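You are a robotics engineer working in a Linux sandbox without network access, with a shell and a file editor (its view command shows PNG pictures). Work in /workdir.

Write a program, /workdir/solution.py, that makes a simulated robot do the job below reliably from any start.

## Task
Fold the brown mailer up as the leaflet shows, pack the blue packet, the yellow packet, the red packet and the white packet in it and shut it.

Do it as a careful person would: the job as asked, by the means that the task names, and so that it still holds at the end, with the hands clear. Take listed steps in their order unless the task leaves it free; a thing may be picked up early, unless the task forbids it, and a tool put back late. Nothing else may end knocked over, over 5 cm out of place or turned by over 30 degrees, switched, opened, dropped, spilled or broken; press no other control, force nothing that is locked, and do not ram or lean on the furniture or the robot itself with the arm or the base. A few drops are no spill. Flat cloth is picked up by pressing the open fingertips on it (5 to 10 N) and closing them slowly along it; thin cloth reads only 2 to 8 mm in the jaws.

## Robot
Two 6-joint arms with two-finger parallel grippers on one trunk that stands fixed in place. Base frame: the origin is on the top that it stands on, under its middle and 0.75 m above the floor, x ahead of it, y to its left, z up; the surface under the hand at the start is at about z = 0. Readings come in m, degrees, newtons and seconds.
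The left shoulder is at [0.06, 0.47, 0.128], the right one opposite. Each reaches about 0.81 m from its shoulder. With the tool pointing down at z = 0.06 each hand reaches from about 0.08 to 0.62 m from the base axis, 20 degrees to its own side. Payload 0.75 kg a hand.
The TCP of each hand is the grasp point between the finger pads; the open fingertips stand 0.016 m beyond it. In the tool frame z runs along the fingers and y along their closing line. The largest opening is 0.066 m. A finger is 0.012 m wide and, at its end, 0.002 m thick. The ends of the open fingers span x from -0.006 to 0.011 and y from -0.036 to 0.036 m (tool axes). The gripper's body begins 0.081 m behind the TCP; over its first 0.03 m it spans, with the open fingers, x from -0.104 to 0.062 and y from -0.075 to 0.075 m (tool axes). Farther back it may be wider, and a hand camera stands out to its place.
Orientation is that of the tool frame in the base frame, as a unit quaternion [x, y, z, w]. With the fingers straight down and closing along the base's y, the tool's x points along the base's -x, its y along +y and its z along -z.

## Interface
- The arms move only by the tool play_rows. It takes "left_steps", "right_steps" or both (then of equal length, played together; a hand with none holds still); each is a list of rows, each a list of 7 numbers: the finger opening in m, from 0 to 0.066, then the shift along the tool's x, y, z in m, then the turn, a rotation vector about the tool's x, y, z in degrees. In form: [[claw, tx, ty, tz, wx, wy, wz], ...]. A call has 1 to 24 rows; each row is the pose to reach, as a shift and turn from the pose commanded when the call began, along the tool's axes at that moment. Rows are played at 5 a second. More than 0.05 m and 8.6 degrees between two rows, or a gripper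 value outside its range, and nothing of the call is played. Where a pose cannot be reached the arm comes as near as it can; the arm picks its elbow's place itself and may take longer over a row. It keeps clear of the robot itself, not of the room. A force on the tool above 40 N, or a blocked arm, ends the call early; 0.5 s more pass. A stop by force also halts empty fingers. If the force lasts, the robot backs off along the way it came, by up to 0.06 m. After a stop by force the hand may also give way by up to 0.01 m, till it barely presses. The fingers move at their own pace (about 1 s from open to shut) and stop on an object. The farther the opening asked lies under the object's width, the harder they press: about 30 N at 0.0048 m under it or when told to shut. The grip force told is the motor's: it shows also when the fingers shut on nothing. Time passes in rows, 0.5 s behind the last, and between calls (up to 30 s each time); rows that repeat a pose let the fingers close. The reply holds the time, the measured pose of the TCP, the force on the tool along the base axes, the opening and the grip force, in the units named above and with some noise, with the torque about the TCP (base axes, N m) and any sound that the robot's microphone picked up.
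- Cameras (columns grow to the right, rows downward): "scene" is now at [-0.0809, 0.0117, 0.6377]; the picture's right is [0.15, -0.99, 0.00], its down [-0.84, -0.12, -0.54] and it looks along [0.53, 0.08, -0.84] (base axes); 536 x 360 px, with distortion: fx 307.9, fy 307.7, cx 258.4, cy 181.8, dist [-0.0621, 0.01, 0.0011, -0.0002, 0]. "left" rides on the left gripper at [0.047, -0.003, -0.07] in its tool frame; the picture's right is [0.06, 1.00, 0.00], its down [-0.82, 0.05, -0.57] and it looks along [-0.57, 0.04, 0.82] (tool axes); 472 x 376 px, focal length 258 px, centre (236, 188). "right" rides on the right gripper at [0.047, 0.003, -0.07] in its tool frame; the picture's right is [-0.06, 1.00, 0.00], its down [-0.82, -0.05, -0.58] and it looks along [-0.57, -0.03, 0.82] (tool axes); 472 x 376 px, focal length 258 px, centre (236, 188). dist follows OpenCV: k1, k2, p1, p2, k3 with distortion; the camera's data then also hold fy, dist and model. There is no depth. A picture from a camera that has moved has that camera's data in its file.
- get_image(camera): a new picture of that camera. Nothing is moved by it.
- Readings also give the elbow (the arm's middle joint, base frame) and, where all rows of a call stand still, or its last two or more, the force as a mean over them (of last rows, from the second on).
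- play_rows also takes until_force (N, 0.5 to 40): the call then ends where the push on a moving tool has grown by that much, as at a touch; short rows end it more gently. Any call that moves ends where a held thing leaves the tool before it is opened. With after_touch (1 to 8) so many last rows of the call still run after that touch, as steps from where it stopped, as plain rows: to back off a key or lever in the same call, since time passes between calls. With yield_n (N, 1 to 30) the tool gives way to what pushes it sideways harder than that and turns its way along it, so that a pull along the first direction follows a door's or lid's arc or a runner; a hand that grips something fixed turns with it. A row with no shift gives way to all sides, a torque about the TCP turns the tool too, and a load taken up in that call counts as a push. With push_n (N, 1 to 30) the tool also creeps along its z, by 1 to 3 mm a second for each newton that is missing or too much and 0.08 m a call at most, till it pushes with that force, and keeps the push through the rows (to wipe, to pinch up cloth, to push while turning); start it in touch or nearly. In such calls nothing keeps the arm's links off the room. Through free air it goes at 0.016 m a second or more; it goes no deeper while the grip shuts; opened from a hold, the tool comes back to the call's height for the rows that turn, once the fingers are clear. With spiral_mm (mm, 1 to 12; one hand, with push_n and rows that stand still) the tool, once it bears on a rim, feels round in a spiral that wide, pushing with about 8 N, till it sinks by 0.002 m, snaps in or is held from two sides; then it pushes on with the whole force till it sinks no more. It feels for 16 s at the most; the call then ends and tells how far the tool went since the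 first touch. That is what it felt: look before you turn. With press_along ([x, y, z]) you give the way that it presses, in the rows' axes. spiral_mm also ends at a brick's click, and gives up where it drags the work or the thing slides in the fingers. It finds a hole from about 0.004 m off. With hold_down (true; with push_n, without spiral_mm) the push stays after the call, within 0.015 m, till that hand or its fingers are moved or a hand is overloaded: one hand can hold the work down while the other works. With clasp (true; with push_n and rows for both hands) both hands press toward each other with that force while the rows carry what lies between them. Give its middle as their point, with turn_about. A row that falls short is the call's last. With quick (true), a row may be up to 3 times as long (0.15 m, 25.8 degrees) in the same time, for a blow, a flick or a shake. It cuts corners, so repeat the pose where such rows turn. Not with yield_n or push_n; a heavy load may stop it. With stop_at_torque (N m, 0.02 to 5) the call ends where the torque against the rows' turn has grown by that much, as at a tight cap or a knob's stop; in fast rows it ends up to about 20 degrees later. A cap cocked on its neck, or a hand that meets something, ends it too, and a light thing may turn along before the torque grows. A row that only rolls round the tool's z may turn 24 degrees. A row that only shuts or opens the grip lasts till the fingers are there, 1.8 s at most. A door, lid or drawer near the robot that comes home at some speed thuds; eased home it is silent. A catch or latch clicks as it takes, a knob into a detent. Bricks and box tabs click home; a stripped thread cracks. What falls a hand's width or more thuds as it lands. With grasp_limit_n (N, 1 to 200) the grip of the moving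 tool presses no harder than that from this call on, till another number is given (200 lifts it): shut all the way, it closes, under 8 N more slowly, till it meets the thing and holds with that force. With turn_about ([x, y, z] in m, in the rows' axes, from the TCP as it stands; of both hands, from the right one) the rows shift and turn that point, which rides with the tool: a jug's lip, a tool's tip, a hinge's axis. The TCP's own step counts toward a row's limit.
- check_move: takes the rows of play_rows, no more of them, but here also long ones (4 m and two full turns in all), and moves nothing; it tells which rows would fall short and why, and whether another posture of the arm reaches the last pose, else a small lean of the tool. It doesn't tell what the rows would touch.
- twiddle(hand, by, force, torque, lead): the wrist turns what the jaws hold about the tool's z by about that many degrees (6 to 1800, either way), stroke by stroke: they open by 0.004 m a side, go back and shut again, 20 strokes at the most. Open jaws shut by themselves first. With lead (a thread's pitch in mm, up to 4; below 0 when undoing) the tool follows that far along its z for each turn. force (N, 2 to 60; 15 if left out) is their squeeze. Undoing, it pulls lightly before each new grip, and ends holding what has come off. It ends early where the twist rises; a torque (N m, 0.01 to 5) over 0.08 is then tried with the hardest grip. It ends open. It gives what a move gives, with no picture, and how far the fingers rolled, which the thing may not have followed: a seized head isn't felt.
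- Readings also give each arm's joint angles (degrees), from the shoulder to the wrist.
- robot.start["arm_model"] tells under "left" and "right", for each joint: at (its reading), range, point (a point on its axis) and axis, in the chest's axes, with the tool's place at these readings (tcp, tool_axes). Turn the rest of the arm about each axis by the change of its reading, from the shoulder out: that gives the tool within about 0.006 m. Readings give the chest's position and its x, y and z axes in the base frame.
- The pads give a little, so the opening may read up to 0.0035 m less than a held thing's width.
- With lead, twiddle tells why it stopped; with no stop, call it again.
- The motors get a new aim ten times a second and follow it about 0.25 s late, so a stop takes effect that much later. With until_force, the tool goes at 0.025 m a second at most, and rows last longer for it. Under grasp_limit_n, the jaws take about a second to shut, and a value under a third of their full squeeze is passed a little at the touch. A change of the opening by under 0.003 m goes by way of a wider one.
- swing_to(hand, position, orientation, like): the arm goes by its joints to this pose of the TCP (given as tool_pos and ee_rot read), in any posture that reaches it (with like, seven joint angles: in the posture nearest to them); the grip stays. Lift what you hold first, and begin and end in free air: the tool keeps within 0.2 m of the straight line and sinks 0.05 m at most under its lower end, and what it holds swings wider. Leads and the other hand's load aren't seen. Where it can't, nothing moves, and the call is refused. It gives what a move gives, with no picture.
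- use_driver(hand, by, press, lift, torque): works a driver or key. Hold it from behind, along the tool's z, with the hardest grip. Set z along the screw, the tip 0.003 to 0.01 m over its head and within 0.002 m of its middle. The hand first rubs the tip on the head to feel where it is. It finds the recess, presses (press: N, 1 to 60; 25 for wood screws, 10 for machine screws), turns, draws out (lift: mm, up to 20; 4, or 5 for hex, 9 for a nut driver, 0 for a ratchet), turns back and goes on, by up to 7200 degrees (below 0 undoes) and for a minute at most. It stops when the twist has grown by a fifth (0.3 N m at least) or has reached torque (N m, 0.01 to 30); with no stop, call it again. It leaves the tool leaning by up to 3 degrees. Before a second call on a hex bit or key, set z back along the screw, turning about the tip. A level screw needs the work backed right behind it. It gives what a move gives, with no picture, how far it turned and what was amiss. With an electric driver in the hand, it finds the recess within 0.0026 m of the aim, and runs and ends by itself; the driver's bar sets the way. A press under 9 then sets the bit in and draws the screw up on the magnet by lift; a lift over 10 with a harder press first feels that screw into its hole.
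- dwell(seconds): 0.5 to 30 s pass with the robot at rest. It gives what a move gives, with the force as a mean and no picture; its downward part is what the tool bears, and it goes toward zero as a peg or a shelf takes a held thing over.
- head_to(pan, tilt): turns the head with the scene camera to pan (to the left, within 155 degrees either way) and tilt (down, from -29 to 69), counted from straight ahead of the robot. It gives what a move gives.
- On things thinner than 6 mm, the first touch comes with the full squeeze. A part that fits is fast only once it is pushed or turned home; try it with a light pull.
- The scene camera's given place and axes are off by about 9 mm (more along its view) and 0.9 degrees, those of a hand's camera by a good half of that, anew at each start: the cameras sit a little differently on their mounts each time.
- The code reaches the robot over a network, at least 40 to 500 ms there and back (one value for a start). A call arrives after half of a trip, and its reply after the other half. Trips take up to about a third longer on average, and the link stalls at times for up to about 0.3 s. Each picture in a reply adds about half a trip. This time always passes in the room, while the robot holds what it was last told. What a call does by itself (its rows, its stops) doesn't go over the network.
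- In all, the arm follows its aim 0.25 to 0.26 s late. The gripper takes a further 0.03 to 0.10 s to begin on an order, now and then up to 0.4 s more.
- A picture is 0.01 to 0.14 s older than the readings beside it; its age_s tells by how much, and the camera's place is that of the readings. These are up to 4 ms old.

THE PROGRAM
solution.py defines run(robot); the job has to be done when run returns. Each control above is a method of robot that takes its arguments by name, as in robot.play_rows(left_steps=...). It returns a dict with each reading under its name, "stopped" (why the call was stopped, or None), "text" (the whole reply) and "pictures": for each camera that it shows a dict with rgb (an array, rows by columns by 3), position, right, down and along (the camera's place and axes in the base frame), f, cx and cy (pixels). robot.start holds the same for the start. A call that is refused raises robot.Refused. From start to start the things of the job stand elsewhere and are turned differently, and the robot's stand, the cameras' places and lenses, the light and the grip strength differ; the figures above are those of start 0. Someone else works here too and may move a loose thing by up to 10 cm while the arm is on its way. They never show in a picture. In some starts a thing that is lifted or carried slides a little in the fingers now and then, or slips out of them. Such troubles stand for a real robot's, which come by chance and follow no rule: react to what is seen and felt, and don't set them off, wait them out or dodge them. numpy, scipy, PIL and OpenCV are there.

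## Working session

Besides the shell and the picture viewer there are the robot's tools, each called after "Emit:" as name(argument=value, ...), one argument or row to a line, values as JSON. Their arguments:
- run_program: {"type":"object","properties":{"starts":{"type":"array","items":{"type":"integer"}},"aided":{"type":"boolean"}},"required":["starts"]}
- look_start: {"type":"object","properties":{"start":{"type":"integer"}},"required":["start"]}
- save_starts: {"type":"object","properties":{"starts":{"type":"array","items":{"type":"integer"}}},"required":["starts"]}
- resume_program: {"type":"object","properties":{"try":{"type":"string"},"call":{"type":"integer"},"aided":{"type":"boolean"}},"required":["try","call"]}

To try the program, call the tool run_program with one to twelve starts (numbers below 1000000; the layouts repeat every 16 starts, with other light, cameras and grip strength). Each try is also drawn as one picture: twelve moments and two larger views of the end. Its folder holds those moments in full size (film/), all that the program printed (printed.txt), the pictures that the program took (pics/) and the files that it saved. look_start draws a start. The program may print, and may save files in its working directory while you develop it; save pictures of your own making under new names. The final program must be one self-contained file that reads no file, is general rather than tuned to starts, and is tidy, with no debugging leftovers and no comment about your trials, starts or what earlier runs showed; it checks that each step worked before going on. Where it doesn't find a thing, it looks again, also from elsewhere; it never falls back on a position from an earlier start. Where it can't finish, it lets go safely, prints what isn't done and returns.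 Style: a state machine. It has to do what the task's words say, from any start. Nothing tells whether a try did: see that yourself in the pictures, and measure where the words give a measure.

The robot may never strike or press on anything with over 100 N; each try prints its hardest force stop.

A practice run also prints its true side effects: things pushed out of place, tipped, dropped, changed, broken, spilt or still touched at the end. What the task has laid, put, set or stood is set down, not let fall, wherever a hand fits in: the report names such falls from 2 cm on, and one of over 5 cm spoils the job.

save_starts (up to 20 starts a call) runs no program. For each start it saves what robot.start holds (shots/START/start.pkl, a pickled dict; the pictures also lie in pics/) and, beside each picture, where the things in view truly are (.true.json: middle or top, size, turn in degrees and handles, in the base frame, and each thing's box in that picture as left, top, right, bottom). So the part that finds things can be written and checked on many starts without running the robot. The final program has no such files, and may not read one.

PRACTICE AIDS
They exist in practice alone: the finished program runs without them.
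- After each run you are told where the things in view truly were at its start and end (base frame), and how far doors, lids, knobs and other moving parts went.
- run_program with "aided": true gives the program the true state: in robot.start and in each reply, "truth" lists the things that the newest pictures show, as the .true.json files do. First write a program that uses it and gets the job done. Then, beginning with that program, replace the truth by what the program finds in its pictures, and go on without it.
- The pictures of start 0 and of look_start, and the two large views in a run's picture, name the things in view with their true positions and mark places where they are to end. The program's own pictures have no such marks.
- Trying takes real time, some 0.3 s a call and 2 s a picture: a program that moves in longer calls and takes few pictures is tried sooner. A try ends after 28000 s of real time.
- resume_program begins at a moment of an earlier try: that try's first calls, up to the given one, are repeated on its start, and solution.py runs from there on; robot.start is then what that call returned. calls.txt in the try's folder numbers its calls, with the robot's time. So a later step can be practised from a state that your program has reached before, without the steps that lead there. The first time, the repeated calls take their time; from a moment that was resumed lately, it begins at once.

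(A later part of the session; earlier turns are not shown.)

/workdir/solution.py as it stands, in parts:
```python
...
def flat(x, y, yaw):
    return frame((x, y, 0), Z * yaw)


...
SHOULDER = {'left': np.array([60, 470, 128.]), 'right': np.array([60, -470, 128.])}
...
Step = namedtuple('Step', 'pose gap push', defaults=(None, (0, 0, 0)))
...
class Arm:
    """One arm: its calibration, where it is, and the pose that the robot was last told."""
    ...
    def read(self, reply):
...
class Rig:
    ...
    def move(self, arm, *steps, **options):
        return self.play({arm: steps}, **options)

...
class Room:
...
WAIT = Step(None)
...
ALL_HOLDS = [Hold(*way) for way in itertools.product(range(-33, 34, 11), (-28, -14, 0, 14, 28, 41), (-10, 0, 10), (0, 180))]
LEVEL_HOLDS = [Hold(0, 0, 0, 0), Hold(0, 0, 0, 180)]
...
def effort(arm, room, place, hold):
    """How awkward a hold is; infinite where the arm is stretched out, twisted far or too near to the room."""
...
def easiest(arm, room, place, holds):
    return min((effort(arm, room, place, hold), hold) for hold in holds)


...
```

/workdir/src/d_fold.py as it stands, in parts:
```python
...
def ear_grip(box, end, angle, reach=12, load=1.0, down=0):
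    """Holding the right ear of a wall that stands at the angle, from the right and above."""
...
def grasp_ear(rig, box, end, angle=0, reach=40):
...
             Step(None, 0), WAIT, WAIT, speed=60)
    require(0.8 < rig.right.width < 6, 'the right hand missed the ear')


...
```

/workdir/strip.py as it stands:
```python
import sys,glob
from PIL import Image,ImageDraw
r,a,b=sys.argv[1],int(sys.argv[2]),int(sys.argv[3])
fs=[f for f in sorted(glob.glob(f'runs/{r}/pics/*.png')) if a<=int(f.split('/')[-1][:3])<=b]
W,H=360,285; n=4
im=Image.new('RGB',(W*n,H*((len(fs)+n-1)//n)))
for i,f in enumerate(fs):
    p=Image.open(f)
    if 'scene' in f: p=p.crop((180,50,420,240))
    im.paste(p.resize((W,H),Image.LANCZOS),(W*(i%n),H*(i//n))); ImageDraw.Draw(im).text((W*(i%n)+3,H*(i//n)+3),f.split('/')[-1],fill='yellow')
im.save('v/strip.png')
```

Emit:
resume_program(
  try="116_start140482",
  call=180,
  aided=true,
)

```text
start 140482: the program ran to its end; ended at 344 s after 15 calls; force stops 0; side effects: sample box right front ear is still touched; sample box flap is still touched; picture: runs/121_start140482/film.png
truly, at the start (base frame, m): brown mailer middle [0.096, 0.29, 0.002], turned -88.0 degrees; blue packet middle [0.376, 0.109, 0.008], turned 13.0 degrees; brown mailer inside top [0.1, 0.29, 0.003], turned -88.0 degrees; yellow packet middle [0.233, 0.055, 0.008], turned -90.0 degrees; red packet middle [0.502, 0.428, 0.008], turned 22.0 degrees; white packet middle [0.304, -0.028, 0.008], turned -69.0 degrees; leaflet middle [0.494, -0.56, 0.133], turned -90.0 degrees; large grey hook middle [0.301, -0.376, 0.005], turned -10.0 degrees; brown mailer left lid wing middle [0.288, 0.417, 0.002], turned to 0.0 degrees (shut 90.0, open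 0.0); brown mailer lid middle [0.29, 0.296, 0.002], turned to -0.0 degrees (shut 90.0, open 0.0); brown mailer tuck flap middle [0.383, 0.299, 0.002], turned to -0.0 degrees (shut 90.0, open 0.0); brown mailer left back ear middle [0.188, 0.428, 0.002], turned to 0.0 degrees (shut 90.0, open 0.0); white neck cover middle [0.275, -0.26, 0.007], turned -78.0 degrees; brown mailer back wall middle [0.194, 0.293, 0.002], turned to -0.0 degrees (shut 90.0, open 0.0); black grip pad middle [0.195, -0.305, 0.004], turned -105.0 degrees; white hanger frame middle [0.157, -0.56, 0.01], turned -90.0 degrees
truly, at the end (base frame, m): brown mailer middle [0.248, 0.123, 0.002], turned -82.0 degrees; blue packet middle [0.424, 0.481, 0.008], turned -179.0 degrees; brown mailer inside top [0.252, 0.123, 0.003], turned -82.0 degrees; yellow packet middle [0.343, 0.52, 0.008], turned 9.0 degrees; red packet middle [0.502, 0.428, 0.008], turned 22.0 degrees; white packet middle [0.49, 0.347, 0.008], turned -16.0 degrees; brown mailer right front ear middle [0.169, -0.01, 0.027], turned to 59.5 degrees (shut 90.0, open 0.0); brown mailer tuck flap middle [0.374, 0.14, 0.214], turned to -0.1 degrees (shut 90.0, open 0.0); brown mailer right outer wall middle [0.268, -0.016, 0.002], turned to 0.5 degrees (shut 90.0, open 0.0); brown mailer lid middle [0.349, 0.137, 0.125], turned to 0.4 degrees (shut 90.0, open 0.0); brown mailer right wall top middle [0.273, -0.05, 0.002], turned to 0.0 degrees (shut 90.0, open 0.0); brown mailer front wall middle [0.151, 0.109, 0.002], turned to 0.1 degrees (shut 90.0, open 0.0); brown mailer left lid wing middle [0.332, 0.256, 0.127], turned to 0.7 degrees (shut 90.0, open 0.0); brown mailer right inner wall middle [0.278, -0.084, 0.002], turned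 to -0.0 degrees (shut 90.0, open 0.0); brown mailer right back ear middle [0.34, 0.0, 0.031], turned to 2.7 degrees (shut 90.0, open 0.0); brown mailer right lid wing middle [0.366, 0.018, 0.126], turned to 0.2 degrees (shut 90.0, open 0.0)
truly, parts that move: brown mailer left lid wing turns from 90 (shut) to 0 (open) degrees: 0 at the start, 0 to 0.7 on the way, 0.7 at the end; brown mailer lid turns from 90 (shut) to 0 (open) degrees: -0 at the start, -0 to 0.4 on the way, 0.4 at the end; brown mailer tuck flap turns from 90 (shut) to 0 (open) degrees: -0 at the start, -0.4 to -0 on the way, -0.1 at the end; brown mailer left back ear turns from 90 (shut) to 0 (open) degrees: 0 at the start, 0 to 0 on the way, 0 at the end; brown mailer back wall turns from 90 (shut) to 0 (open) degrees: -0 at the start, -0 to -0 on the way, -0 at the end; brown mailer right front ear turns from 90 (shut) to 0 (open) degrees: 6.2 at the start, 6.2 to 59.5 on the way, 59.5 at the end; brown mailer right outer wall turns from 90 (shut) to 0 (open) degrees: 0.5 at the start, 0.5 to 0.5 on the way, 0.5 at the end; brown mailer right wall top turns from 90 (shut) to 0 (open) degrees: 0 at the start, 0 to 0 on the way, 0 at the end
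```

```bash
cd /workdir && cp solution_115.py solution.py && cat runs/121*/out.txt | cut -c1-170; python3 strip.py 121_start140482 1 999
```

```text
0 begin l e0,0,0 F-4,4,1 w2.0 r e0,0,0 F-3,-8,-0 w66.0 M248,122,6/-81/4 bw=74 rbe=3 rfe=6
1 LOOK main q0 257,120,-81 err 9.5,-1.1,-0.2 bw=76(74)
1 look r e0,0,0 F-3,-8,-0 w66.0 
4  .main r e-1,-3,-3 F-2,-2,-9 w66.0 M249,123,7/-82/5 rfe=16
[  69.6   14.3  113.5   29.8   31.4 -143.3]
6  .main r e-1,-2,-0 F-0,-0,-7 w14.0 M249,123,2/-82/0 fw=1 rfe=50
[  69.5   14.   113.4   29.9   31.4 -143.6]
8  .main r e1,-1,-2 F-3,-10,3 w14.0 M249,124,2/-82/0 rfe=49
[  69.8   16.2  112.7   30.8   30.1 -144.3]
10  .main r e1,-1,-2 F-4,-10,4 w14.0 M249,123,2/-82/0
[  70.1   17.9  112.    31.7   29.  -145. ]
12  .main r e1,-1,-2 F-1,-10,3 w14.0 rfe=48
[  70.4   19.1  111.5   32.2   28.2 -145.4]
14  .main r e0,1,-1 F-3,-10,2 w2.0 M248,123,2/-82/0 fw=0 rfe=59
[  70.4   19.4  111.1   32.6   28.5 -145.8]
END M248,123,2/-82/0 bw=74 rbe=3 rfe=59 b -330,224,-97 y -379,149,91 r -266,293,104 w -188,270,66
```

View /workdir/v/strip.png

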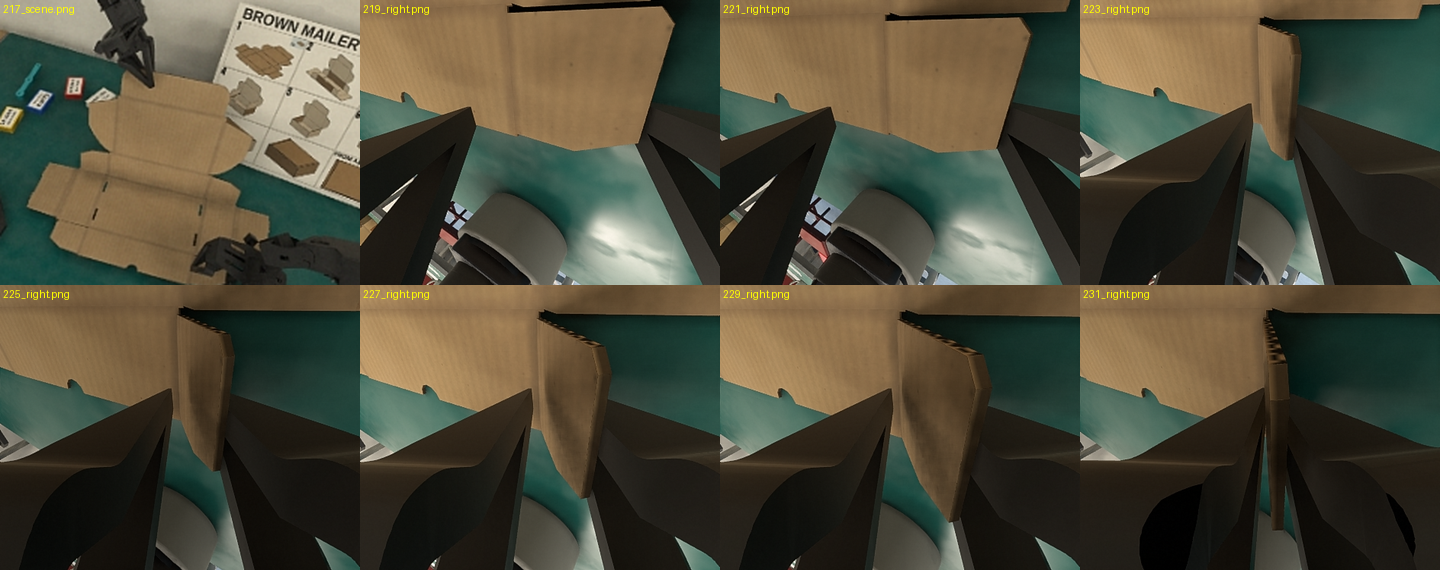

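```bash
cd /workdir && export LC_ALL=C && python3 - <<'E'
p='src/d_fold.py'; s=open(p).read()
old="""    rig.move(rig.right, ear_grip(box, end, angle, reach).pose, Step(None, 14), ear_grip(box, end, angle).pose,
             Step(None, 0), WAIT, WAIT, speed=60)"""
new="""    rig.move(rig.right, ear_grip(box, end, angle, reach).pose, Step(None, 14), ear_grip(box, end, angle).pose, WAIT,
             Step(None, 0), WAIT, WAIT, speed=60)"""
if old in s: open(p,'w').write(s.replace(old,new))
E
cat src/[a-x]*.py > solution.py && python3 unused.py && diff solution_115.py solution.py; python3 - <<'E'
import numpy as np, solution as N, solution_115 as O
def setup(S, hand):
    a=S.Arm.__new__(S.Arm); a.hand=hand; a.offsets=np.zeros(6); a.shift=np.zeros(3)
    r=S.Room.__new__(S.Room); r.wall=660; r.leaflet=S.flat(525,-60,-90); return a,r
print('r: level-hold effort for yaw 0/30/60/90 | best of all holds')
a,room=setup(N,'left')
for r in (150,170,190,210,226,250,280,310,340):
    ps=[N.flat(60+r,470,y) for y in (0,30,60,90)]
    print(r,[N.effort(a,room,p,N.LEVEL_HOLDS[0]) for p in ps],[N.easiest(a,room,p,N.ALL_HOLDS)[0] for p in ps])
rng=np.random.default_rng(0); d=n=0
for hand in N.HANDS:
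    (a,room),(b,old)=setup(N,hand),setup(O,hand)
    for _ in range(1500):
        p=N.flat(rng.uniform(50,620),rng.uniform(-200,650),rng.uniform(0,180)); h=N.ALL_HOLDS[rng.integers(len(N.ALL_HOLDS))]
        if np.linalg.norm((p[:3,3]-N.SHOULDER[hand])[:2])>310:
            n+=1; x,y=N.effort(a,room,p,h),O.effort(b,old,p,h)
            if not np.isclose(x,y): d+=1; print(hand,p[:2,3].round(),h,x,y)
print('changed beyond 310 mm:',d,'of',n)
E
```

```text
once: []
935c935
<     """What the hands must keep off: the wall behind the table, the leaflet's stand and the robot's own pole."""
---
>     """What the hands must keep off: the wall behind the table, the leaflet's stand, the robot's pole and the arms' feet."""
953c953,954
<         return min(leaflet.min(), self.wall - points[:, 0].max(), np.hypot(*points[:, :2].T).min() - 42)
---
>         feet = [np.maximum(np.hypot(*(points - shoulder)[:, :2].T) - 105, points[:, 2] - 65) for shoulder in SHOULDER.values()]
>         return min(leaflet.min(), np.min(feet), self.wall - points[:, 0].max(), np.hypot(*points[:, :2].T).min() - 42)
1202c1203
<     rig.move(rig.right, ear_grip(box, end, angle, reach).pose, Step(None, 14), ear_grip(box, end, angle).pose,
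---
>     rig.move(rig.right, ear_grip(box, end, angle, reach).pose, Step(None, 14), ear_grip(box, end, angle).pose, WAIT,
1400c1401
<     """The pose from which the hand's camera sees a packet between the fingers."""
---
>     """The pose from which the hand's camera sees a packet between the fingers; it keeps off the arm's foot."""
1402c1403,1404
<     return grip(place[:3, 3] + 90 * Z - max(130, np.linalg.norm(outward) - 460) * unit(outward), lean(heading(outward), 0))
---
>     radius = np.clip(np.linalg.norm(outward) - 130, 180, 460)
>     return grip(place[:3, 3] + 90 * Z - outward + radius * unit(outward), lean(heading(outward), 0))
r: level-hold effort for yaw 0/30/60/90 | best of all holds
150 [np.int64(0), inf, inf, inf] [np.int64(0), np.int64(14), np.int64(14), np.int64(80)]
170 [np.int64(0), np.int64(0), inf, inf] [np.int64(0), np.int64(0), np.int64(14), np.int64(14)]
190 [np.int64(0), np.int64(0), np.int64(0), np.int64(0)] [np.int64(0), np.int64(0), np.int64(0), np.int64(0)]
210 [np.int64(0), np.int64(0), np.int64(0), np.int64(0)] [np.int64(0), np.int64(0), np.int64(0), np.int64(0)]
226 [np.int64(0), np.int64(0), np.int64(0), np.int64(0)] [np.int64(0), np.int64(0), np.int64(0), np.int64(0)]
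250 [np.int64(0), np.int64(0), np.int64(0), np.int64(0)] [np.int64(0), np.int64(0), np.int64(0), np.int64(0)]
280 [np.int64(0), np.int64(0), np.int64(0), np.int64(0)] [np.int64(0), np.int64(0), np.int64(0), np.int64(0)]
310 [np.int64(0), np.int64(0), np.int64(0), np.int64(0)] [np.int64(0), np.int64(0), np.int64(0), np.int64(0)]
340 [np.int64(0), np.int64(0), np.int64(0), np.int64(0)] [np.int64(0), np.int64(0), np.int64(0), np.int64(0)]
changed beyond 310 mm: 0 of 2534
```

```bash
cd /workdir && cp solution.py solution_122.py && rm -rf src_122 && cp -r src src_122
```

```text
(no output)
```

Emit:
run_program(
  starts=[140159,150015,150050,150104,150144,150193,150243,150292,150343,150393,150443,150493],
)

```text
start 140159: the program ran to its end; ended at 1095 s after 510 calls; force stops 0; side effects: none; picture: runs/122_start140159/film.png
truly, at the start (base frame, m): brown mailer middle [0.113, 0.271, 0.002], turned -114.0 degrees; blue packet middle [0.507, 0.444, 0.008], turned 68.0 degrees; brown mailer inside top [0.117, 0.269, 0.003], turned -114.0 degrees; yellow packet middle [0.285, -0.062, 0.008], turned 77.0 degrees; red packet middle [0.463, 0.311, 0.008], turned 150.0 degrees; white packet middle [0.357, 0.074, 0.011], turned -104.0 degrees; leaflet middle [0.494, -0.51, 0.133], turned -90.0 degrees; large grey hook middle [0.301, -0.326, 0.005], turned -10.0 degrees; white hanger frame middle [0.157, -0.51, 0.01], turned -90.0 degrees; white neck cover middle [0.275, -0.21, 0.007], turned -78.0 degrees; brown mailer left back ear middle [0.257, 0.354, 0.002], turned to 0.0 degrees (shut 90.0, open 0.0); brown mailer left lid wing middle [0.342, 0.3, 0.002], turned to 0.0 degrees (shut 90.0, open 0.0); black grip pad middle [0.195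, -0.255, 0.004], turned -105.0 degrees; brown mailer left inner wall middle [0.2, 0.462, 0.002], turned to 0.0 degrees (shut 90.0, open 0.0); brown mailer left wall top middle [0.186, 0.43, 0.002], turned to 0.0 degrees (shut 90.0, open 0.0); brown mailer left outer wall middle [0.171, 0.399, 0.002], turned to 0.0 degrees (shut 90.0, open 0.0)
truly, at the end (base frame, m): white neck cover middle [0.275, -0.21, 0.007], turned -78.0 degrees; wide steel spring middle [0.2, -0.185, 0.01], turned -70.0 degrees; black grip pad middle [0.195, -0.255, 0.004], turned -105.0 degrees; large grey hook middle [0.301, -0.326, 0.005], turned -10.0 degrees; brown mailer right wall top middle [0.232, -0.023, 0.064], turned to 93.3 degrees (shut 90.0, open 0.0); blue hanger jaw middle [0.074, -0.243, 0.012], turned -96.0 degrees; white hanger lever middle [0.094, -0.166, 0.004], turned -85.0 degrees; brown mailer left wall top middle [0.246, 0.187, 0.064], turned to 91.7 degrees (shut 90.0, open 0.0); brown mailer right outer wall middle [0.232, -0.027, 0.033], turned to 89.6 degrees (shut 90.0, open 0.0); brown mailer right inner wall middle [0.232, -0.02, 0.033], turned to 86.0 degrees (shut 90.0, open 0.0); brown mailer right lid wing middle [0.232, -0.015, 0.039], turned to 91.3 degrees (shut 90.0, open 0.0); brown mailer left outer wall middle [0.246, 0.19, 0.033], turned to 89.6 degrees (shut 90.0, open 0.0); brown mailer left inner wall middle [0.246, 0.183, 0.033], turned to 87.6 degrees (shut 90.0, open 0.0); brown mailer left lid wing middle [0.245, 0.179, 0.039], turned to 89.5 degrees (shut 90.0, open 0.0); teal dryer arm middle [0.475, 0.598, 0.008], turned -173.0 degrees; grey end stop middle [0.02, -0.34, 0.007], turned -100.0 degrees
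truly, parts that move: brown mailer left back ear turns from 90 (shut) to 0 (open) degrees: 0 at the start, -1.2 to 170.8 on the way, 89.6 at the end; brown mailer left lid wing turns from 90 (shut) to 0 (open) degrees: 0 at the start, -0.2 to 172 on the way, 89.5 at the end; brown mailer left inner wall turns from 90 (shut) to 0 (open) degrees: 0 at the start, 0 to 110.1 on the way, 87.6 at the end; brown mailer left wall top turns from 90 (shut) to 0 (open) degrees: 0 at the start, 0 to 97.3 on the way, 91.7 at the end; brown mailer left outer wall turns from 90 (shut) to 0 (open) degrees: 0 at the start, 0 to 90.4 on the way, 89.6 at the end; brown mailer back wall turns from 90 (shut) to 0 (open) degrees: -0 at the start, -0.6 to 140.3 on the way, 91.2 at the end; brown mailer lid turns from 90 (shut) to 0 (open) degrees: -0 at the start, -3.8 to 90.8 on the way, 90.8 at the end; brown mailer tuck flap turns from 90 (shut) to 0 (open) degrees: -0 at the start, -2 to 118.2 on the way, 88.7 at the end
The mailer is folded, packed and shut.

start 150015: the program ran to its end; ended at 1126 s after 518 calls; force stops 0; side effects: none; picture: runs/122_start150015/film.png
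truly, at the start (base frame, m): brown mailer middle [0.113, 0.271, 0.002], turned -114.0 degrees; blue packet middle [0.507, 0.444, 0.008], turned 68.0 degrees; brown mailer inside top [0.117, 0.269, 0.003], turned -114.0 degrees; yellow packet middle [0.285, -0.062, 0.008], turned 77.0 degrees; red packet middle [0.463, 0.311, 0.008], turned 150.0 degrees; white packet middle [0.357, 0.074, 0.011], turned -104.0 degrees; leaflet middle [0.494, -0.51, 0.133], turned -90.0 degrees; large grey hook middle [0.301, -0.326, 0.005], turned -10.0 degrees; brown mailer left back ear middle [0.257, 0.354, 0.002], turned to 0.0 degrees (shut 90.0, open 0.0); brown mailer left inner wall middle [0.2, 0.462, 0.002], turned to 0.0 degrees (shut 90.0, open 0.0); brown mailer left wall top middle [0.186, 0.43, 0.002], turned to 0.0 degrees (shut 90.0, open 0.0); brown mailer left outer wall middle [0.171, 0.399, 0.002], turned to 0.0 degrees (shut 90.0, open 0.0); brown mailer left lid wing middle [0.342, 0.3, 0.002], turned to 0.0 degrees (shut 90.0, open 0.0); white hanger frame middle [0.157, -0.51, 0.01], turned -90.0 degrees; white neck cover middle [0.275, -0.21, 0.007], turned -78.0 degrees; black grip pad middle [0.195, -0.255, 0.004], turned -105.0 degrees
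truly, at the end (base frame, m): white neck cover middle [0.275, -0.21, 0.007], turned -78.0 degrees; wide steel spring middle [0.2, -0.185, 0.01], turned -70.0 degrees; black grip pad middle [0.195, -0.255, 0.004], turned -105.0 degrees; large grey hook middle [0.301, -0.326, 0.005], turned -10.0 degrees; brown mailer right wall top middle [0.23, -0.024, 0.064], turned to 93.9 degrees (shut 90.0, open 0.0); blue hanger jaw middle [0.074, -0.243, 0.012], turned -96.0 degrees; white hanger lever middle [0.094, -0.166, 0.004], turned -85.0 degrees; brown mailer left wall top middle [0.242, 0.186, 0.065], turned to 90.7 degrees (shut 90.0, open 0.0); brown mailer right outer wall middle [0.23, -0.027, 0.033], turned to 89.6 degrees (shut 90.0, open 0.0); brown mailer right inner wall middle [0.23, -0.02, 0.033], turned to 85.5 degrees (shut 90.0, open 0.0); brown mailer right lid wing middle [0.23, -0.015, 0.039], turned to 90.5 degrees (shut 90.0, open 0.0); brown mailer left outer wall middle [0.242, 0.19, 0.033], turned to 89.6 degrees (shut 90.0, open 0.0); brown mailer left inner wall middle [0.242, 0.183, 0.033], turned to 88.7 degrees (shut 90.0, open 0.0); brown mailer left lid wing middle [0.241, 0.178, 0.039], turned to 89.8 degrees (shut 90.0, open 0.0); teal dryer arm middle [0.475, 0.598, 0.008], turned -173.0 degrees; grey end stop middle [0.02, -0.34, 0.007], turned -100.0 degrees
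truly, parts that move: brown mailer left back ear turns from 90 (shut) to 0 (open) degrees: 0 at the start, -1.2 to 170.2 on the way, 89.6 at the end; brown mailer left inner wall turns from 90 (shut) to 0 (open) degrees: 0 at the start, 0 to 109.1 on the way, 88.7 at the end; brown mailer left wall top turns from 90 (shut) to 0 (open) degrees: 0 at the start, 0 to 98.1 on the way, 90.7 at the end; brown mailer left outer wall turns from 90 (shut) to 0 (open) degrees: 0 at the start, 0 to 90.4 on the way, 89.6 at the end; brown mailer left lid wing turns from 90 (shut) to 0 (open) degrees: 0 at the start, 0 to 172 on the way, 89.8 at the end; brown mailer back wall turns from 90 (shut) to 0 (open) degrees: -0 at the start, -0.5 to 140.9 on the way, 91.2 at the end; brown mailer lid turns from 90 (shut) to 0 (open) degrees: -0 at the start, -2.4 to 90.8 on the way, 90.8 at the end; brown mailer tuck flap turns from 90 (shut) to 0 (open) degrees: -0 at the start, -1.5 to 117.6 on the way, 88.7 at the end
The mailer is folded, packed and shut.

start 150050: the program ran to its end; ended at 1112 s after 509 calls; force stops 0; side effects: none; picture: runs/122_start150050/film.png
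truly, at the start (base frame, m): brown mailer middle [0.096, 0.29, 0.002], turned -88.0 degrees; blue packet middle [0.376, 0.109, 0.008], turned 13.0 degrees; brown mailer inside top [0.1, 0.29, 0.003], turned -88.0 degrees; yellow packet middle [0.233, 0.055, 0.008], turned -90.0 degrees; red packet middle [0.502, 0.428, 0.008], turned 22.0 degrees; white packet middle [0.304, -0.028, 0.008], turned -69.0 degrees; leaflet middle [0.494, -0.56, 0.133], turned -90.0 degrees; large grey hook middle [0.301, -0.376, 0.005], turned -10.0 degrees; brown mailer left lid wing middle [0.288, 0.417, 0.002], turned to 0.0 degrees (shut 90.0, open 0.0); teal dryer arm middle [0.475, 0.548, 0.008], turned -173.0 degrees; brown mailer left back ear middle [0.188, 0.428, 0.002], turned to 0.0 degrees (shut 90.0, open 0.0); brown mailer tuck flap middle [0.383, 0.299, 0.002], turned to -0.0 degrees (shut 90.0, open 0.0); brown mailer lid middle [0.29, 0.296, 0.002], turned to -0.0 degrees (shut 90.0, open 0.0); white neck cover middle [0.275, -0.26, 0.007], turned -78.0 degrees; black grip pad middle [0.195, -0.305, 0.004], turned -105.0 degrees; white hanger frame middle [0.157, -0.56, 0.01], turned -90.0 degrees
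truly, at the end (base frame, m): white neck cover middle [0.275, -0.26, 0.007], turned -78.0 degrees; wide steel spring middle [0.2, -0.235, 0.01], turned -70.0 degrees; black grip pad middle [0.195, -0.305, 0.004], turned -105.0 degrees; large grey hook middle [0.301, -0.376, 0.005], turned -10.0 degrees; white hanger lever middle [0.094, -0.216, 0.004], turned -85.0 degrees; brown mailer right wall top middle [0.223, -0.021, 0.064], turned to 93.5 degrees (shut 90.0, open 0.0); blue hanger jaw middle [0.074, -0.293, 0.012], turned -96.0 degrees; brown mailer left wall top middle [0.233, 0.189, 0.064], turned to 91.5 degrees (shut 90.0, open 0.0); brown mailer right outer wall middle [0.222, -0.024, 0.033], turned to 89.6 degrees (shut 90.0, open 0.0); brown mailer right inner wall middle [0.223, -0.017, 0.033], turned to 85.9 degrees (shut 90.0, open 0.0); teal dryer arm middle [0.475, 0.548, 0.008], turned -173.0 degrees; brown mailer left outer wall middle [0.233, 0.193, 0.033], turned to 89.6 degrees (shut 90.0, open 0.0); brown mailer left inner wall middle [0.233, 0.186, 0.033], turned to 87.8 degrees (shut 90.0, open 0.0); brown mailer left lid wing middle [0.232, 0.181, 0.039], turned to 91.6 degrees (shut 90.0, open 0.0); leaflet middle [0.544, -0.112, 0.133], turned -91.0 degrees; grey end stop middle [0.02, -0.39, 0.007], turned -100.0 degrees
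truly, parts that move: brown mailer left lid wing turns from 90 (shut) to 0 (open) degrees: 0 at the start, 0 to 172 on the way, 91.6 at the end; brown mailer left back ear turns from 90 (shut) to 0 (open) degrees: 0 at the start, -1.1 to 167.8 on the way, 89.6 at the end; brown mailer tuck flap turns from 90 (shut) to 0 (open) degrees: -0 at the start, -2.3 to 117.8 on the way, 88.7 at the end; brown mailer lid turns from 90 (shut) to 0 (open) degrees: -0 at the start, -2.3 to 90.8 on the way, 90.8 at the end; brown mailer back wall turns from 90 (shut) to 0 (open) degrees: -0 at the start, -0.6 to 140.7 on the way, 91.2 at the end; brown mailer left outer wall turns from 90 (shut) to 0 (open) degrees: 0 at the start, -0.4 to 90.4 on the way, 89.6 at the end; brown mailer right lid wing turns from 90 (shut) to 0 (open) degrees: 0 at the start, 0 to 172 on the way, 89.9 at the end; brown mailer right back ear turns from 90 (shut) to 0 (open) degrees: 0 at the start, -33.9 to 164.5 on the way, 89.6 at the end
pack: a packet slipped out of the fingers
The mailer is folded, packed and shut.

start 150104: the program ran to its end; ended at 1419 s after 627 calls; force stops 0; side effects: none; picture: runs/122_start150104/film.png
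truly, at the start (base frame, m): brown mailer middle [0.185, 0.199, 0.002], turned 97.0 degrees; blue packet middle [0.505, 0.399, 0.008], turned -85.0 degrees; brown mailer inside top [0.181, 0.198, 0.003], turned 97.0 degrees; yellow packet middle [0.167, -0.12, 0.008], turned 136.0 degrees; red packet middle [0.362, 0.032, 0.008], turned 59.0 degrees; white packet middle [0.31, -0.111, 0.008], turned 47.0 degrees; leaflet middle [0.518, -0.096, 0.133], turned -88.0 degrees; brown mailer left front ear middle [0.298, 0.077, 0.002], turned to -0.0 degrees (shut 90.0, open 0.0); brown mailer left inner wall middle [0.211, -0.009, 0.002], turned to 0.0 degrees (shut 90.0, open 0.0); brown mailer left wall top middle [0.207, 0.025, 0.002], turned to 0.0 degrees (shut 90.0, open 0.0); brown mailer left outer wall middle [0.203, 0.06, 0.002], turned to 0.0 degrees (shut 90.0, open 0.0); brown mailer right front ear middle [0.264, 0.345, 0.002], turned to -0.0 degrees (shut 90.0, open 0.0); white neck cover middle [0.275, -0.26, 0.007], turned -78.0 degrees; brown mailer front wall middle [0.282, 0.211, 0.002], turned to 0.0 degrees (shut 90.0, open 0.0); wide steel spring middle [0.2, -0.235, 0.01], turned -70.0 degrees; teal dryer arm middle [0.475, 0.548, 0.008], turned -173.0 degrees
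truly, at the end (base frame, m): white neck cover middle [0.275, -0.26, 0.007], turned -78.0 degrees; wide steel spring middle [0.2, -0.235, 0.01], turned -70.0 degrees; black grip pad middle [0.195, -0.305, 0.004], turned -105.0 degrees; large grey hook middle [0.301, -0.376, 0.005], turned -10.0 degrees; brown mailer right wall top middle [0.233, -0.025, 0.064], turned to 93.7 degrees (shut 90.0, open 0.0); white hanger lever middle [0.094, -0.216, 0.004], turned -85.0 degrees; blue hanger jaw middle [0.074, -0.293, 0.012], turned -96.0 degrees; brown mailer right outer wall middle [0.233, -0.029, 0.033], turned to 89.6 degrees (shut 90.0, open 0.0); brown mailer left wall top middle [0.234, 0.185, 0.064], turned to 91.4 degrees (shut 90.0, open 0.0); brown mailer right inner wall middle [0.233, -0.022, 0.033], turned to 85.7 degrees (shut 90.0, open 0.0); brown mailer right lid wing middle [0.232, -0.017, 0.039], turned to 90.5 degrees (shut 90.0, open 0.0); teal dryer arm middle [0.475, 0.548, 0.008], turned -173.0 degrees; brown mailer left outer wall middle [0.234, 0.188, 0.033], turned to 89.6 degrees (shut 90.0, open 0.0); brown mailer left inner wall middle [0.234, 0.181, 0.033], turned to 88.0 degrees (shut 90.0, open 0.0); brown mailer left lid wing middle [0.234, 0.176, 0.039], turned to 90.5 degrees (shut 90.0, open 0.0); leaflet middle [0.518, -0.096, 0.133], turned -88.0 degrees
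truly, parts that move: brown mailer left front ear turns from 90 (shut) to 0 (open) degrees: -0 at the start, -20.4 to 170.2 on the way, 89.6 at the end; brown mailer left inner wall turns from 90 (shut) to 0 (open) degrees: 0 at the start, 0 to 109.3 on the way, 88 at the end; brown mailer left wall top turns from 90 (shut) to 0 (open) degrees: 0 at the start, 0 to 98.1 on the way, 91.4 at the end; brown mailer left outer wall turns from 90 (shut) to 0 (open) degrees: 0 at the start, 0 to 90.4 on the way, 89.6 at the end; brown mailer right front ear turns from 90 (shut) to 0 (open) degrees: -0 at the start, -36.4 to 169.4 on the way, 89.6 at the end; brown mailer front wall turns from 90 (shut) to 0 (open) degrees: 0 at the start, 0 to 144.6 on the way, 86.3 at the end; brown mailer right inner wall turns from 90 (shut) to 0 (open) degrees: 0 at the start, 0 to 109.2 on the way, 85.7 at the end; brown mailer right wall top turns from 90 (shut) to 0 (open) degrees: 0 at the start, 0 to 98.1 on the way, 93.7 at the end
raise back wall: the blank slipped out of the fingers
raise back wall: the blank slipped out of the fingers
fold right wing: a wing of the lid does not stay folded
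The mailer is folded, packed and shut.

start 150144: the program ran to its end; ended at 1222 s after 537 calls; force stops 0; side effects: none; picture: runs/122_start150144/film.png
truly, at the start (base frame, m): brown mailer middle [0.141, 0.218, 0.002], turned -96.0 degrees; blue packet middle [0.536, 0.188, 0.008], turned -158.0 degrees; brown mailer inside top [0.145, 0.217, 0.003], turned -96.0 degrees; yellow packet middle [0.277, -0.032, 0.008], turned -87.0 degrees; red packet middle [0.482, 0.345, 0.008], turned 49.0 degrees; white packet middle [0.112, -0.126, 0.008], turned -33.0 degrees; leaflet middle [0.494, -0.56, 0.133], turned -90.0 degrees; large grey hook middle [0.301, -0.376, 0.005], turned -10.0 degrees; white neck cover middle [0.275, -0.26, 0.007], turned -78.0 degrees; black grip pad middle [0.195, -0.305, 0.004], turned -105.0 degrees; white hanger frame middle [0.157, -0.56, 0.01], turned -90.0 degrees; brown mailer left lid wing middle [0.348, 0.319, 0.002], turned to 0.0 degrees (shut 90.0, open 0.0); brown mailer left back ear middle [0.251, 0.342, 0.002], turned to 0.0 degrees (shut 90.0, open 0.0); teal dryer arm middle [0.475, 0.548, 0.008], turned -173.0 degrees; wide steel spring middle [0.2, -0.235, 0.01], turned -70.0 degrees; brown mailer left inner wall middle [0.162, 0.426, 0.002], turned to 0.0 degrees (shut 90.0, open 0.0)
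truly, at the end (base frame, m): white neck cover middle [0.275, -0.26, 0.007], turned -78.0 degrees; wide steel spring middle [0.2, -0.235, 0.01], turned -70.0 degrees; black grip pad middle [0.195, -0.305, 0.004], turned -105.0 degrees; large grey hook middle [0.301, -0.376, 0.005], turned -10.0 degrees; brown mailer right wall top middle [0.219, -0.016, 0.064], turned to 94.3 degrees (shut 90.0, open 0.0); white hanger lever middle [0.094, -0.216, 0.004], turned -85.0 degrees; leaflet middle [0.493, -0.117, 0.133], turned -88.0 degrees; blue hanger jaw middle [0.074, -0.293, 0.012], turned -96.0 degrees; brown mailer left wall top middle [0.227, 0.195, 0.065], turned to 90.8 degrees (shut 90.0, open 0.0); brown mailer right outer wall middle [0.219, -0.019, 0.033], turned to 89.6 degrees (shut 90.0, open 0.0); teal dryer arm middle [0.475, 0.548, 0.008], turned -173.0 degrees; brown mailer right inner wall middle [0.219, -0.012, 0.033], turned to 85.0 degrees (shut 90.0, open 0.0); brown mailer left outer wall middle [0.227, 0.198, 0.033], turned to 89.6 degrees (shut 90.0, open 0.0); brown mailer left inner wall middle [0.226, 0.191, 0.033], turned to 88.6 degrees (shut 90.0, open 0.0); brown mailer left lid wing middle [0.226, 0.187, 0.039], turned to 89.9 degrees (shut 90.0, open 0.0); grey end stop middle [0.02, -0.39, 0.007], turned -100.0 degrees
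truly, parts that move: brown mailer left lid wing turns from 90 (shut) to 0 (open) degrees: 0 at the start, 0 to 172 on the way, 89.9 at the end; brown mailer left back ear turns from 90 (shut) to 0 (open) degrees: 0 at the start, 0 to 169.5 on the way, 89.6 at the end; brown mailer left inner wall turns from 90 (shut) to 0 (open) degrees: 0 at the start, 0 to 109.8 on the way, 88.6 at the end; brown mailer left wall top turns from 90 (shut) to 0 (open) degrees: 0 at the start, 0 to 98 on the way, 90.8 at the end; brown mailer left outer wall turns from 90 (shut) to 0 (open) degrees: 0 at the start, 0 to 90.4 on the way, 89.6 at the end; brown mailer back wall turns from 90 (shut) to 0 (open) degrees: -0 at the start, -0.5 to 140.6 on the way, 91.2 at the end; brown mailer lid turns from 90 (shut) to 0 (open) degrees: -0 at the start, -2.6 to 90.8 on the way, 90.8 at the end; brown mailer tuck flap turns from 90 (shut) to 0 (open) degrees: -0 at the start, -1.9 to 118.3 on the way, 88.7 at the end
The mailer is folded, packed and shut.

start 150193: the program ran to its end; ended at 1217 s after 556 calls; force stops 0; side effects: none; picture: runs/122_start150193/film.png
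truly, at the start (base frame, m): brown mailer middle [0.09, 0.264, 0.002], turned -62.0 degrees; blue packet middle [0.486, 0.331, 0.008], turned 32.0 degrees; brown mailer inside top [0.094, 0.266, 0.003], turned -62.0 degrees; yellow packet middle [0.302, 0.033, 0.008], turned -4.0 degrees; red packet middle [0.581, 0.421, 0.008], turned 153.0 degrees; white packet middle [0.13, -0.053, 0.008], turned 176.0 degrees; leaflet middle [0.494, -0.56, 0.133], turned -90.0 degrees; large grey hook middle [0.301, -0.376, 0.005], turned -10.0 degrees; brown mailer lid middle [0.262, 0.355, 0.002], turned to -0.0 degrees (shut 90.0, open 0.0); brown mailer tuck flap middle [0.344, 0.399, 0.002], turned to -0.0 degrees (shut 90.0, open 0.0); brown mailer right lid wing middle [0.32, 0.249, 0.002], turned to 0.0 degrees (shut 90.0, open 0.0); brown mailer back wall middle [0.177, 0.31, 0.002], turned to -0.0 degrees (shut 90.0, open 0.0); white neck cover middle [0.275, -0.26, 0.007], turned -78.0 degrees; brown mailer left lid wing middle [0.207, 0.462, 0.002], turned to 0.0 degrees (shut 90.0, open 0.0); brown mailer right back ear middle [0.239, 0.19, 0.002], turned to 0.0 degrees (shut 90.0, open 0.0); black grip pad middle [0.195, -0.305, 0.004], turned -105.0 degrees
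truly, at the end (base frame, m): white neck cover middle [0.275, -0.26, 0.007], turned -78.0 degrees; wide steel spring middle [0.2, -0.235, 0.01], turned -70.0 degrees; black grip pad middle [0.195, -0.305, 0.004], turned -105.0 degrees; large grey hook middle [0.301, -0.376, 0.005], turned -10.0 degrees; brown mailer right wall top middle [0.227, -0.023, 0.064], turned to 91.8 degrees (shut 90.0, open 0.0); white hanger lever middle [0.094, -0.216, 0.004], turned -85.0 degrees; blue hanger jaw middle [0.074, -0.293, 0.012], turned -96.0 degrees; brown mailer left wall top middle [0.245, 0.187, 0.064], turned to 91.0 degrees (shut 90.0, open 0.0); brown mailer right outer wall middle [0.227, -0.026, 0.033], turned to 89.6 degrees (shut 90.0, open 0.0); brown mailer right inner wall middle [0.227, -0.019, 0.033], turned to 87.6 degrees (shut 90.0, open 0.0); brown mailer right lid wing middle [0.227, -0.015, 0.039], turned to 89.9 degrees (shut 90.0, open 0.0); teal dryer arm middle [0.475, 0.548, 0.008], turned -173.0 degrees; brown mailer left outer wall middle [0.245, 0.19, 0.033], turned to 89.6 degrees (shut 90.0, open 0.0); brown mailer left inner wall middle [0.244, 0.183, 0.033], turned to 88.3 degrees (shut 90.0, open 0.0); brown mailer left lid wing middle [0.243, 0.178, 0.039], turned to 90.7 degrees (shut 90.0, open 0.0); leaflet middle [0.523, -0.065, 0.133], turned -96.0 degrees
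truly, parts that move: brown mailer lid turns from 90 (shut) to 0 (open) degrees: -0 at the start, -2.2 to 90.8 on the way, 90.8 at the end; brown mailer tuck flap turns from 90 (shut) to 0 (open) degrees: -0 at the start, -1.7 to 119.2 on the way, 88.7 at the end; brown mailer right lid wing turns from 90 (shut) to 0 (open) degrees: 0 at the start, 0 to 172 on the way, 89.9 at the end; brown mailer back wall turns from 90 (shut) to 0 (open) degrees: -0 at the start, -0.6 to 140.5 on the way, 91.2 at the end; brown mailer left lid wing turns from 90 (shut) to 0 (open) degrees: 0 at the start, 0 to 172 on the way, 90.7 at the end; brown mailer right back ear turns from 90 (shut) to 0 (open) degrees: 0 at the start, -34.1 to 163.3 on the way, 89.6 at the end; brown mailer right outer wall turns from 90 (shut) to 0 (open) degrees: 0 at the start, 0 to 90.4 on the way, 89.6 at the end; brown mailer right wall top turns from 90 (shut) to 0 (open) degrees: 0 at the start, 0 to 97.7 on the way, 91.8 at the end
shut lid: the lid does not stay shut
The mailer is folded, packed and shut.

start 150243: the program ran to its end; ended at 1175 s after 526 calls; force stops 0; side effects: none; picture: runs/122_start150243/film.png
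truly, at the start (base frame, m): brown mailer middle [0.18, 0.286, 0.002], turned -74.0 degrees; blue packet middle [0.576, 0.231, 0.008], turned 8.0 degrees; brown mailer inside top [0.184, 0.287, 0.003], turned -74.0 degrees; yellow packet middle [0.363, 0.071, 0.008], turned 23.0 degrees; red packet middle [0.555, 0.342, 0.008], turned -81.0 degrees; white packet middle [0.375, -0.059, 0.008], turned -82.0 degrees; leaflet middle [0.494, -0.56, 0.133], turned -90.0 degrees; brown mailer left lid wing middle [0.337, 0.454, 0.002], turned to 0.0 degrees (shut 90.0, open 0.0); large grey hook middle [0.301, -0.376, 0.005], turned -10.0 degrees; brown mailer left back ear middle [0.237, 0.442, 0.002], turned to 0.0 degrees (shut 90.0, open 0.0); brown mailer lid middle [0.368, 0.338, 0.002], turned to -0.0 degrees (shut 90.0, open 0.0); brown mailer back wall middle [0.275, 0.312, 0.002], turned to -0.0 degrees (shut 90.0, open 0.0); brown mailer tuck flap middle [0.457, 0.363, 0.002], turned to -0.0 degrees (shut 90.0, open 0.0); teal dryer arm middle [0.475, 0.548, 0.008], turned -173.0 degrees; brown mailer left outer wall middle [0.143, 0.421, 0.002], turned to 0.0 degrees (shut 90.0, open 0.0); brown mailer left inner wall middle [0.124, 0.487, 0.002], turned to 0.0 degrees (shut 90.0, open 0.0)
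truly, at the end (base frame, m): white neck cover middle [0.275, -0.26, 0.007], turned -78.0 degrees; wide steel spring middle [0.2, -0.235, 0.01], turned -70.0 degrees; black grip pad middle [0.195, -0.305, 0.004], turned -105.0 degrees; large grey hook middle [0.301, -0.376, 0.005], turned -10.0 degrees; brown mailer right wall top middle [0.238, -0.021, 0.064], turned to 93.0 degrees (shut 90.0, open 0.0); white hanger lever middle [0.094, -0.216, 0.004], turned -85.0 degrees; brown mailer right outer wall middle [0.238, -0.025, 0.033], turned to 89.6 degrees (shut 90.0, open 0.0); blue hanger jaw middle [0.074, -0.293, 0.012], turned -96.0 degrees; brown mailer left wall top middle [0.243, 0.189, 0.064], turned to 91.2 degrees (shut 90.0, open 0.0); brown mailer right inner wall middle [0.239, -0.017, 0.033], turned to 86.3 degrees (shut 90.0, open 0.0); teal dryer arm middle [0.475, 0.548, 0.008], turned -173.0 degrees; brown mailer left outer wall middle [0.243, 0.192, 0.033], turned to 89.6 degrees (shut 90.0, open 0.0); brown mailer left inner wall middle [0.243, 0.185, 0.033], turned to 88.2 degrees (shut 90.0, open 0.0); brown mailer left lid wing middle [0.242, 0.181, 0.039], turned to 90.4 degrees (shut 90.0, open 0.0); leaflet middle [0.521, -0.064, 0.133], turned -92.0 degrees; grey end stop middle [0.02, -0.39, 0.007], turned -100.0 degrees
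truly, parts that move: brown mailer left lid wing turns from 90 (shut) to 0 (open) degrees: 0 at the start, 0 to 172 on the way, 90.4 at the end; brown mailer left back ear turns from 90 (shut) to 0 (open) degrees: 0 at the start, -1.2 to 168.7 on the way, 89.6 at the end; brown mailer lid turns from 90 (shut) to 0 (open) degrees: -0 at the start, -2.9 to 90.8 on the way, 90.8 at the end; brown mailer back wall turns from 90 (shut) to 0 (open) degrees: -0 at the start, -0.6 to 140.4 on the way, 91.2 at the end; brown mailer tuck flap turns from 90 (shut) to 0 (open) degrees: -0 at the start, -1.5 to 118.3 on the way, 88.7 at the end; brown mailer left outer wall turns from 90 (shut) to 0 (open) degrees: 0 at the start, 0 to 90.4 on the way, 89.6 at the end; brown mailer left inner wall turns from 90 (shut) to 0 (open) degrees: 0 at the start, 0 to 109.2 on the way, 88.2 at the end; brown mailer right back ear turns from 90 (shut) to 0 (open) degrees: 0 at the start, -34.8 to 167 on the way, 89.6 at the end
The mailer is folded, packed and shut.

start 150292: the program ran to its end; ended at 1214 s after 529 calls; force stops 0; side effects: none; picture: runs/122_start150292/film.png
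truly, at the start (base frame, m): brown mailer middle [0.233, 0.37, 0.002], turned -91.0 degrees; blue packet middle [0.597, 0.291, 0.008], turned -121.0 degrees; brown mailer inside top [0.237, 0.37, 0.003], turned -91.0 degrees; yellow packet middle [0.302, 0.02, 0.008], turned -47.0 degrees; red packet middle [0.363, 0.104, 0.008], turned 11.0 degrees; white packet middle [0.157, 0.046, 0.008], turned -5.0 degrees; leaflet middle [0.494, -0.51, 0.133], turned -90.0 degrees; large grey hook middle [0.301, -0.326, 0.005], turned -10.0 degrees; brown mailer left back ear middle [0.333, 0.503, 0.002], turned to 0.0 degrees (shut 90.0, open 0.0); brown mailer back wall middle [0.331, 0.368, 0.002], turned to -0.0 degrees (shut 90.0, open 0.0); brown mailer left outer wall middle [0.237, 0.51, 0.002], turned to 0.0 degrees (shut 90.0, open 0.0); brown mailer left wall top middle [0.238, 0.545, 0.002], turned to 0.0 degrees (shut 90.0, open 0.0); brown mailer left lid wing middle [0.432, 0.486, 0.002], turned to 0.0 degrees (shut 90.0, open 0.0); brown mailer left inner wall middle [0.238, 0.58, 0.002], turned to 0.0 degrees (shut 90.0, open 0.0); brown mailer lid middle [0.428, 0.366, 0.002], turned to 0.0 degrees (shut 90.0, open 0.0); white hanger frame middle [0.157, -0.51, 0.01], turned -90.0 degrees
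truly, at the end (base frame, m): white neck cover middle [0.275, -0.21, 0.007], turned -78.0 degrees; wide steel spring middle [0.2, -0.185, 0.01], turned -70.0 degrees; large grey hook middle [0.301, -0.326, 0.005], turned -10.0 degrees; black grip pad middle [0.195, -0.255, 0.004], turned -105.0 degrees; brown mailer right wall top middle [0.236, -0.023, 0.064], turned to 92.1 degrees (shut 90.0, open 0.0); blue hanger jaw middle [0.074, -0.243, 0.012], turned -96.0 degrees; brown mailer left wall top middle [0.242, 0.188, 0.065], turned to 89.5 degrees (shut 90.0, open 0.0); white hanger lever middle [0.094, -0.166, 0.004], turned -85.0 degrees; brown mailer right outer wall middle [0.236, -0.026, 0.033], turned to 89.6 degrees (shut 90.0, open 0.0); brown mailer right inner wall middle [0.236, -0.019, 0.033], turned to 87.3 degrees (shut 90.0, open 0.0); brown mailer right front ear middle [0.197, -0.021, 0.034], turned to 89.5 degrees (shut 90.0, open 0.0); brown mailer left outer wall middle [0.243, 0.191, 0.033], turned to 89.6 degrees (shut 90.0, open 0.0); brown mailer left inner wall middle [0.242, 0.184, 0.034], turned to 89.9 degrees (shut 90.0, open 0.0); brown mailer left lid wing middle [0.242, 0.18, 0.039], turned to 89.8 degrees (shut 90.0, open 0.0); teal dryer arm middle [0.475, 0.598, 0.008], turned -173.0 degrees; grey end stop middle [0.02, -0.34, 0.007], turned -100.0 degrees
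truly, parts that move: brown mailer left back ear turns from 90 (shut) to 0 (open) degrees: 0 at the start, -1.1 to 167.7 on the way, 89.6 at the end; brown mailer back wall turns from 90 (shut) to 0 (open) degrees: -0 at the start, -0.5 to 140.6 on the way, 91.2 at the end; brown mailer left outer wall turns from 90 (shut) to 0 (open) degrees: 0 at the start, 0 to 90.4 on the way, 89.6 at the end; brown mailer left wall top turns from 90 (shut) to 0 (open) degrees: 0 at the start, 0 to 97 on the way, 89.5 at the end; brown mailer left lid wing turns from 90 (shut) to 0 (open) degrees: 0 at the start, 0 to 172 on the way, 89.8 at the end; brown mailer left inner wall turns from 90 (shut) to 0 (open) degrees: 0 at the start, 0 to 110.4 on the way, 89.9 at the end; brown mailer lid turns from 90 (shut) to 0 (open) degrees: 0 at the start, -2.9 to 90.8 on the way, 90.8 at the end; brown mailer front wall turns from 90 (shut) to 0 (open) degrees: 0 at the start, 0 to 145.8 on the way, 85 at the end
The mailer is folded, packed and shut.

start 150343: the program ran to its end; ended at 1308 s after 542 calls; force stops 0; side effects: none; picture: runs/122_start150343/film.png
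truly, at the start (base frame, m): brown mailer middle [0.171, 0.279, 0.002], turned -70.0 degrees; blue packet middle [0.4, 0.167, 0.008], turned -12.0 degrees; brown mailer inside top [0.175, 0.28, 0.003], turned -70.0 degrees; yellow packet middle [0.346, -0.116, 0.008], turned 27.0 degrees; red packet middle [0.531, 0.369, 0.008], turned -48.0 degrees; white packet middle [0.111, -0.073, 0.008], turned 41.0 degrees; brown mailer right inner wall middle [0.242, 0.082, 0.002], turned to 0.0 degrees (shut 90.0, open 0.0); brown mailer right wall top middle [0.23, 0.114, 0.002], turned to 0.0 degrees (shut 90.0, open 0.0); brown mailer right outer wall middle [0.218, 0.147, 0.002], turned to 0.0 degrees (shut 90.0, open 0.0); brown mailer right back ear middle [0.308, 0.184, 0.002], turned to 0.0 degrees (shut 90.0, open 0.0); brown mailer left lid wing middle [0.316, 0.458, 0.002], turned to 0.0 degrees (shut 90.0, open 0.0); brown mailer right front ear middle [0.126, 0.119, 0.002], turned to -0.0 degrees (shut 90.0, open 0.0); leaflet middle [0.543, -0.112, 0.133], turned -88.0 degrees; brown mailer left back ear middle [0.217, 0.438, 0.002], turned to 0.0 degrees (shut 90.0, open 0.0); brown mailer lid middle [0.355, 0.344, 0.002], turned to -0.0 degrees (shut 90.0, open 0.0); brown mailer back wall middle [0.264, 0.312, 0.002], turned to -0.0 degrees (shut 90.0, open 0.0)
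truly, at the end (base frame, m): white neck cover middle [0.275, -0.26, 0.007], turned -78.0 degrees; wide steel spring middle [0.2, -0.235, 0.01], turned -70.0 degrees; black grip pad middle [0.195, -0.305, 0.004], turned -105.0 degrees; large grey hook middle [0.301, -0.376, 0.005], turned -10.0 degrees; brown mailer right wall top middle [0.239, -0.022, 0.064], turned to 94.1 degrees (shut 90.0, open 0.0); white hanger lever middle [0.094, -0.216, 0.004], turned -85.0 degrees; brown mailer left wall top middle [0.253, 0.188, 0.064], turned to 92.7 degrees (shut 90.0, open 0.0); brown mailer right outer wall middle [0.239, -0.025, 0.033], turned to 89.6 degrees (shut 90.0, open 0.0); teal dryer arm middle [0.475, 0.548, 0.008], turned -173.0 degrees; blue hanger jaw middle [0.074, -0.293, 0.012], turned -96.0 degrees; brown mailer right inner wall middle [0.239, -0.018, 0.033], turned to 85.2 degrees (shut 90.0, open 0.0); brown mailer right lid wing middle [0.239, -0.013, 0.039], turned to 90.9 degrees (shut 90.0, open 0.0); brown mailer left outer wall middle [0.253, 0.191, 0.033], turned to 89.6 degrees (shut 90.0, open 0.0); brown mailer left inner wall middle [0.252, 0.184, 0.033], turned to 86.7 degrees (shut 90.0, open 0.0); brown mailer left lid wing middle [0.252, 0.179, 0.039], turned to 91.2 degrees (shut 90.0, open 0.0); leaflet middle [0.543, -0.112, 0.133], turned -88.0 degrees
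truly, parts that move: brown mailer right inner wall turns from 90 (shut) to 0 (open) degrees: 0 at the start, 0 to 109.9 on the way, 85.2 at the end; brown mailer right wall top turns from 90 (shut) to 0 (open) degrees: 0 at the start, 0 to 98.1 on the way, 94.1 at the end; brown mailer right outer wall turns from 90 (shut) to 0 (open) degrees: 0 at the start, 0 to 90.4 on the way, 89.6 at the end; brown mailer right back ear turns from 90 (shut) to 0 (open) degrees: 0 at the start, -33.9 to 167.6 on the way, 89.6 at the end; brown mailer left lid wing turns from 90 (shut) to 0 (open) degrees: 0 at the start, 0 to 172 on the way, 91.2 at the end; brown mailer right front ear turns from 90 (shut) to 0 (open) degrees: -0 at the start, -36 to 172 on the way, 89.6 at the end; brown mailer left back ear turns from 90 (shut) to 0 (open) degrees: 0 at the start, -1.1 to 168.5 on the way, 89.6 at the end; brown mailer lid turns from 90 (shut) to 0 (open) degrees: -0 at the start, -2.7 to 90.8 on the way, 90.8 at the end
The mailer is folded, packed and shut.

start 150393: the program ran to its end; ended at 1229 s after 525 calls; force stops 0; side effects: none; picture: runs/122_start150393/film.png
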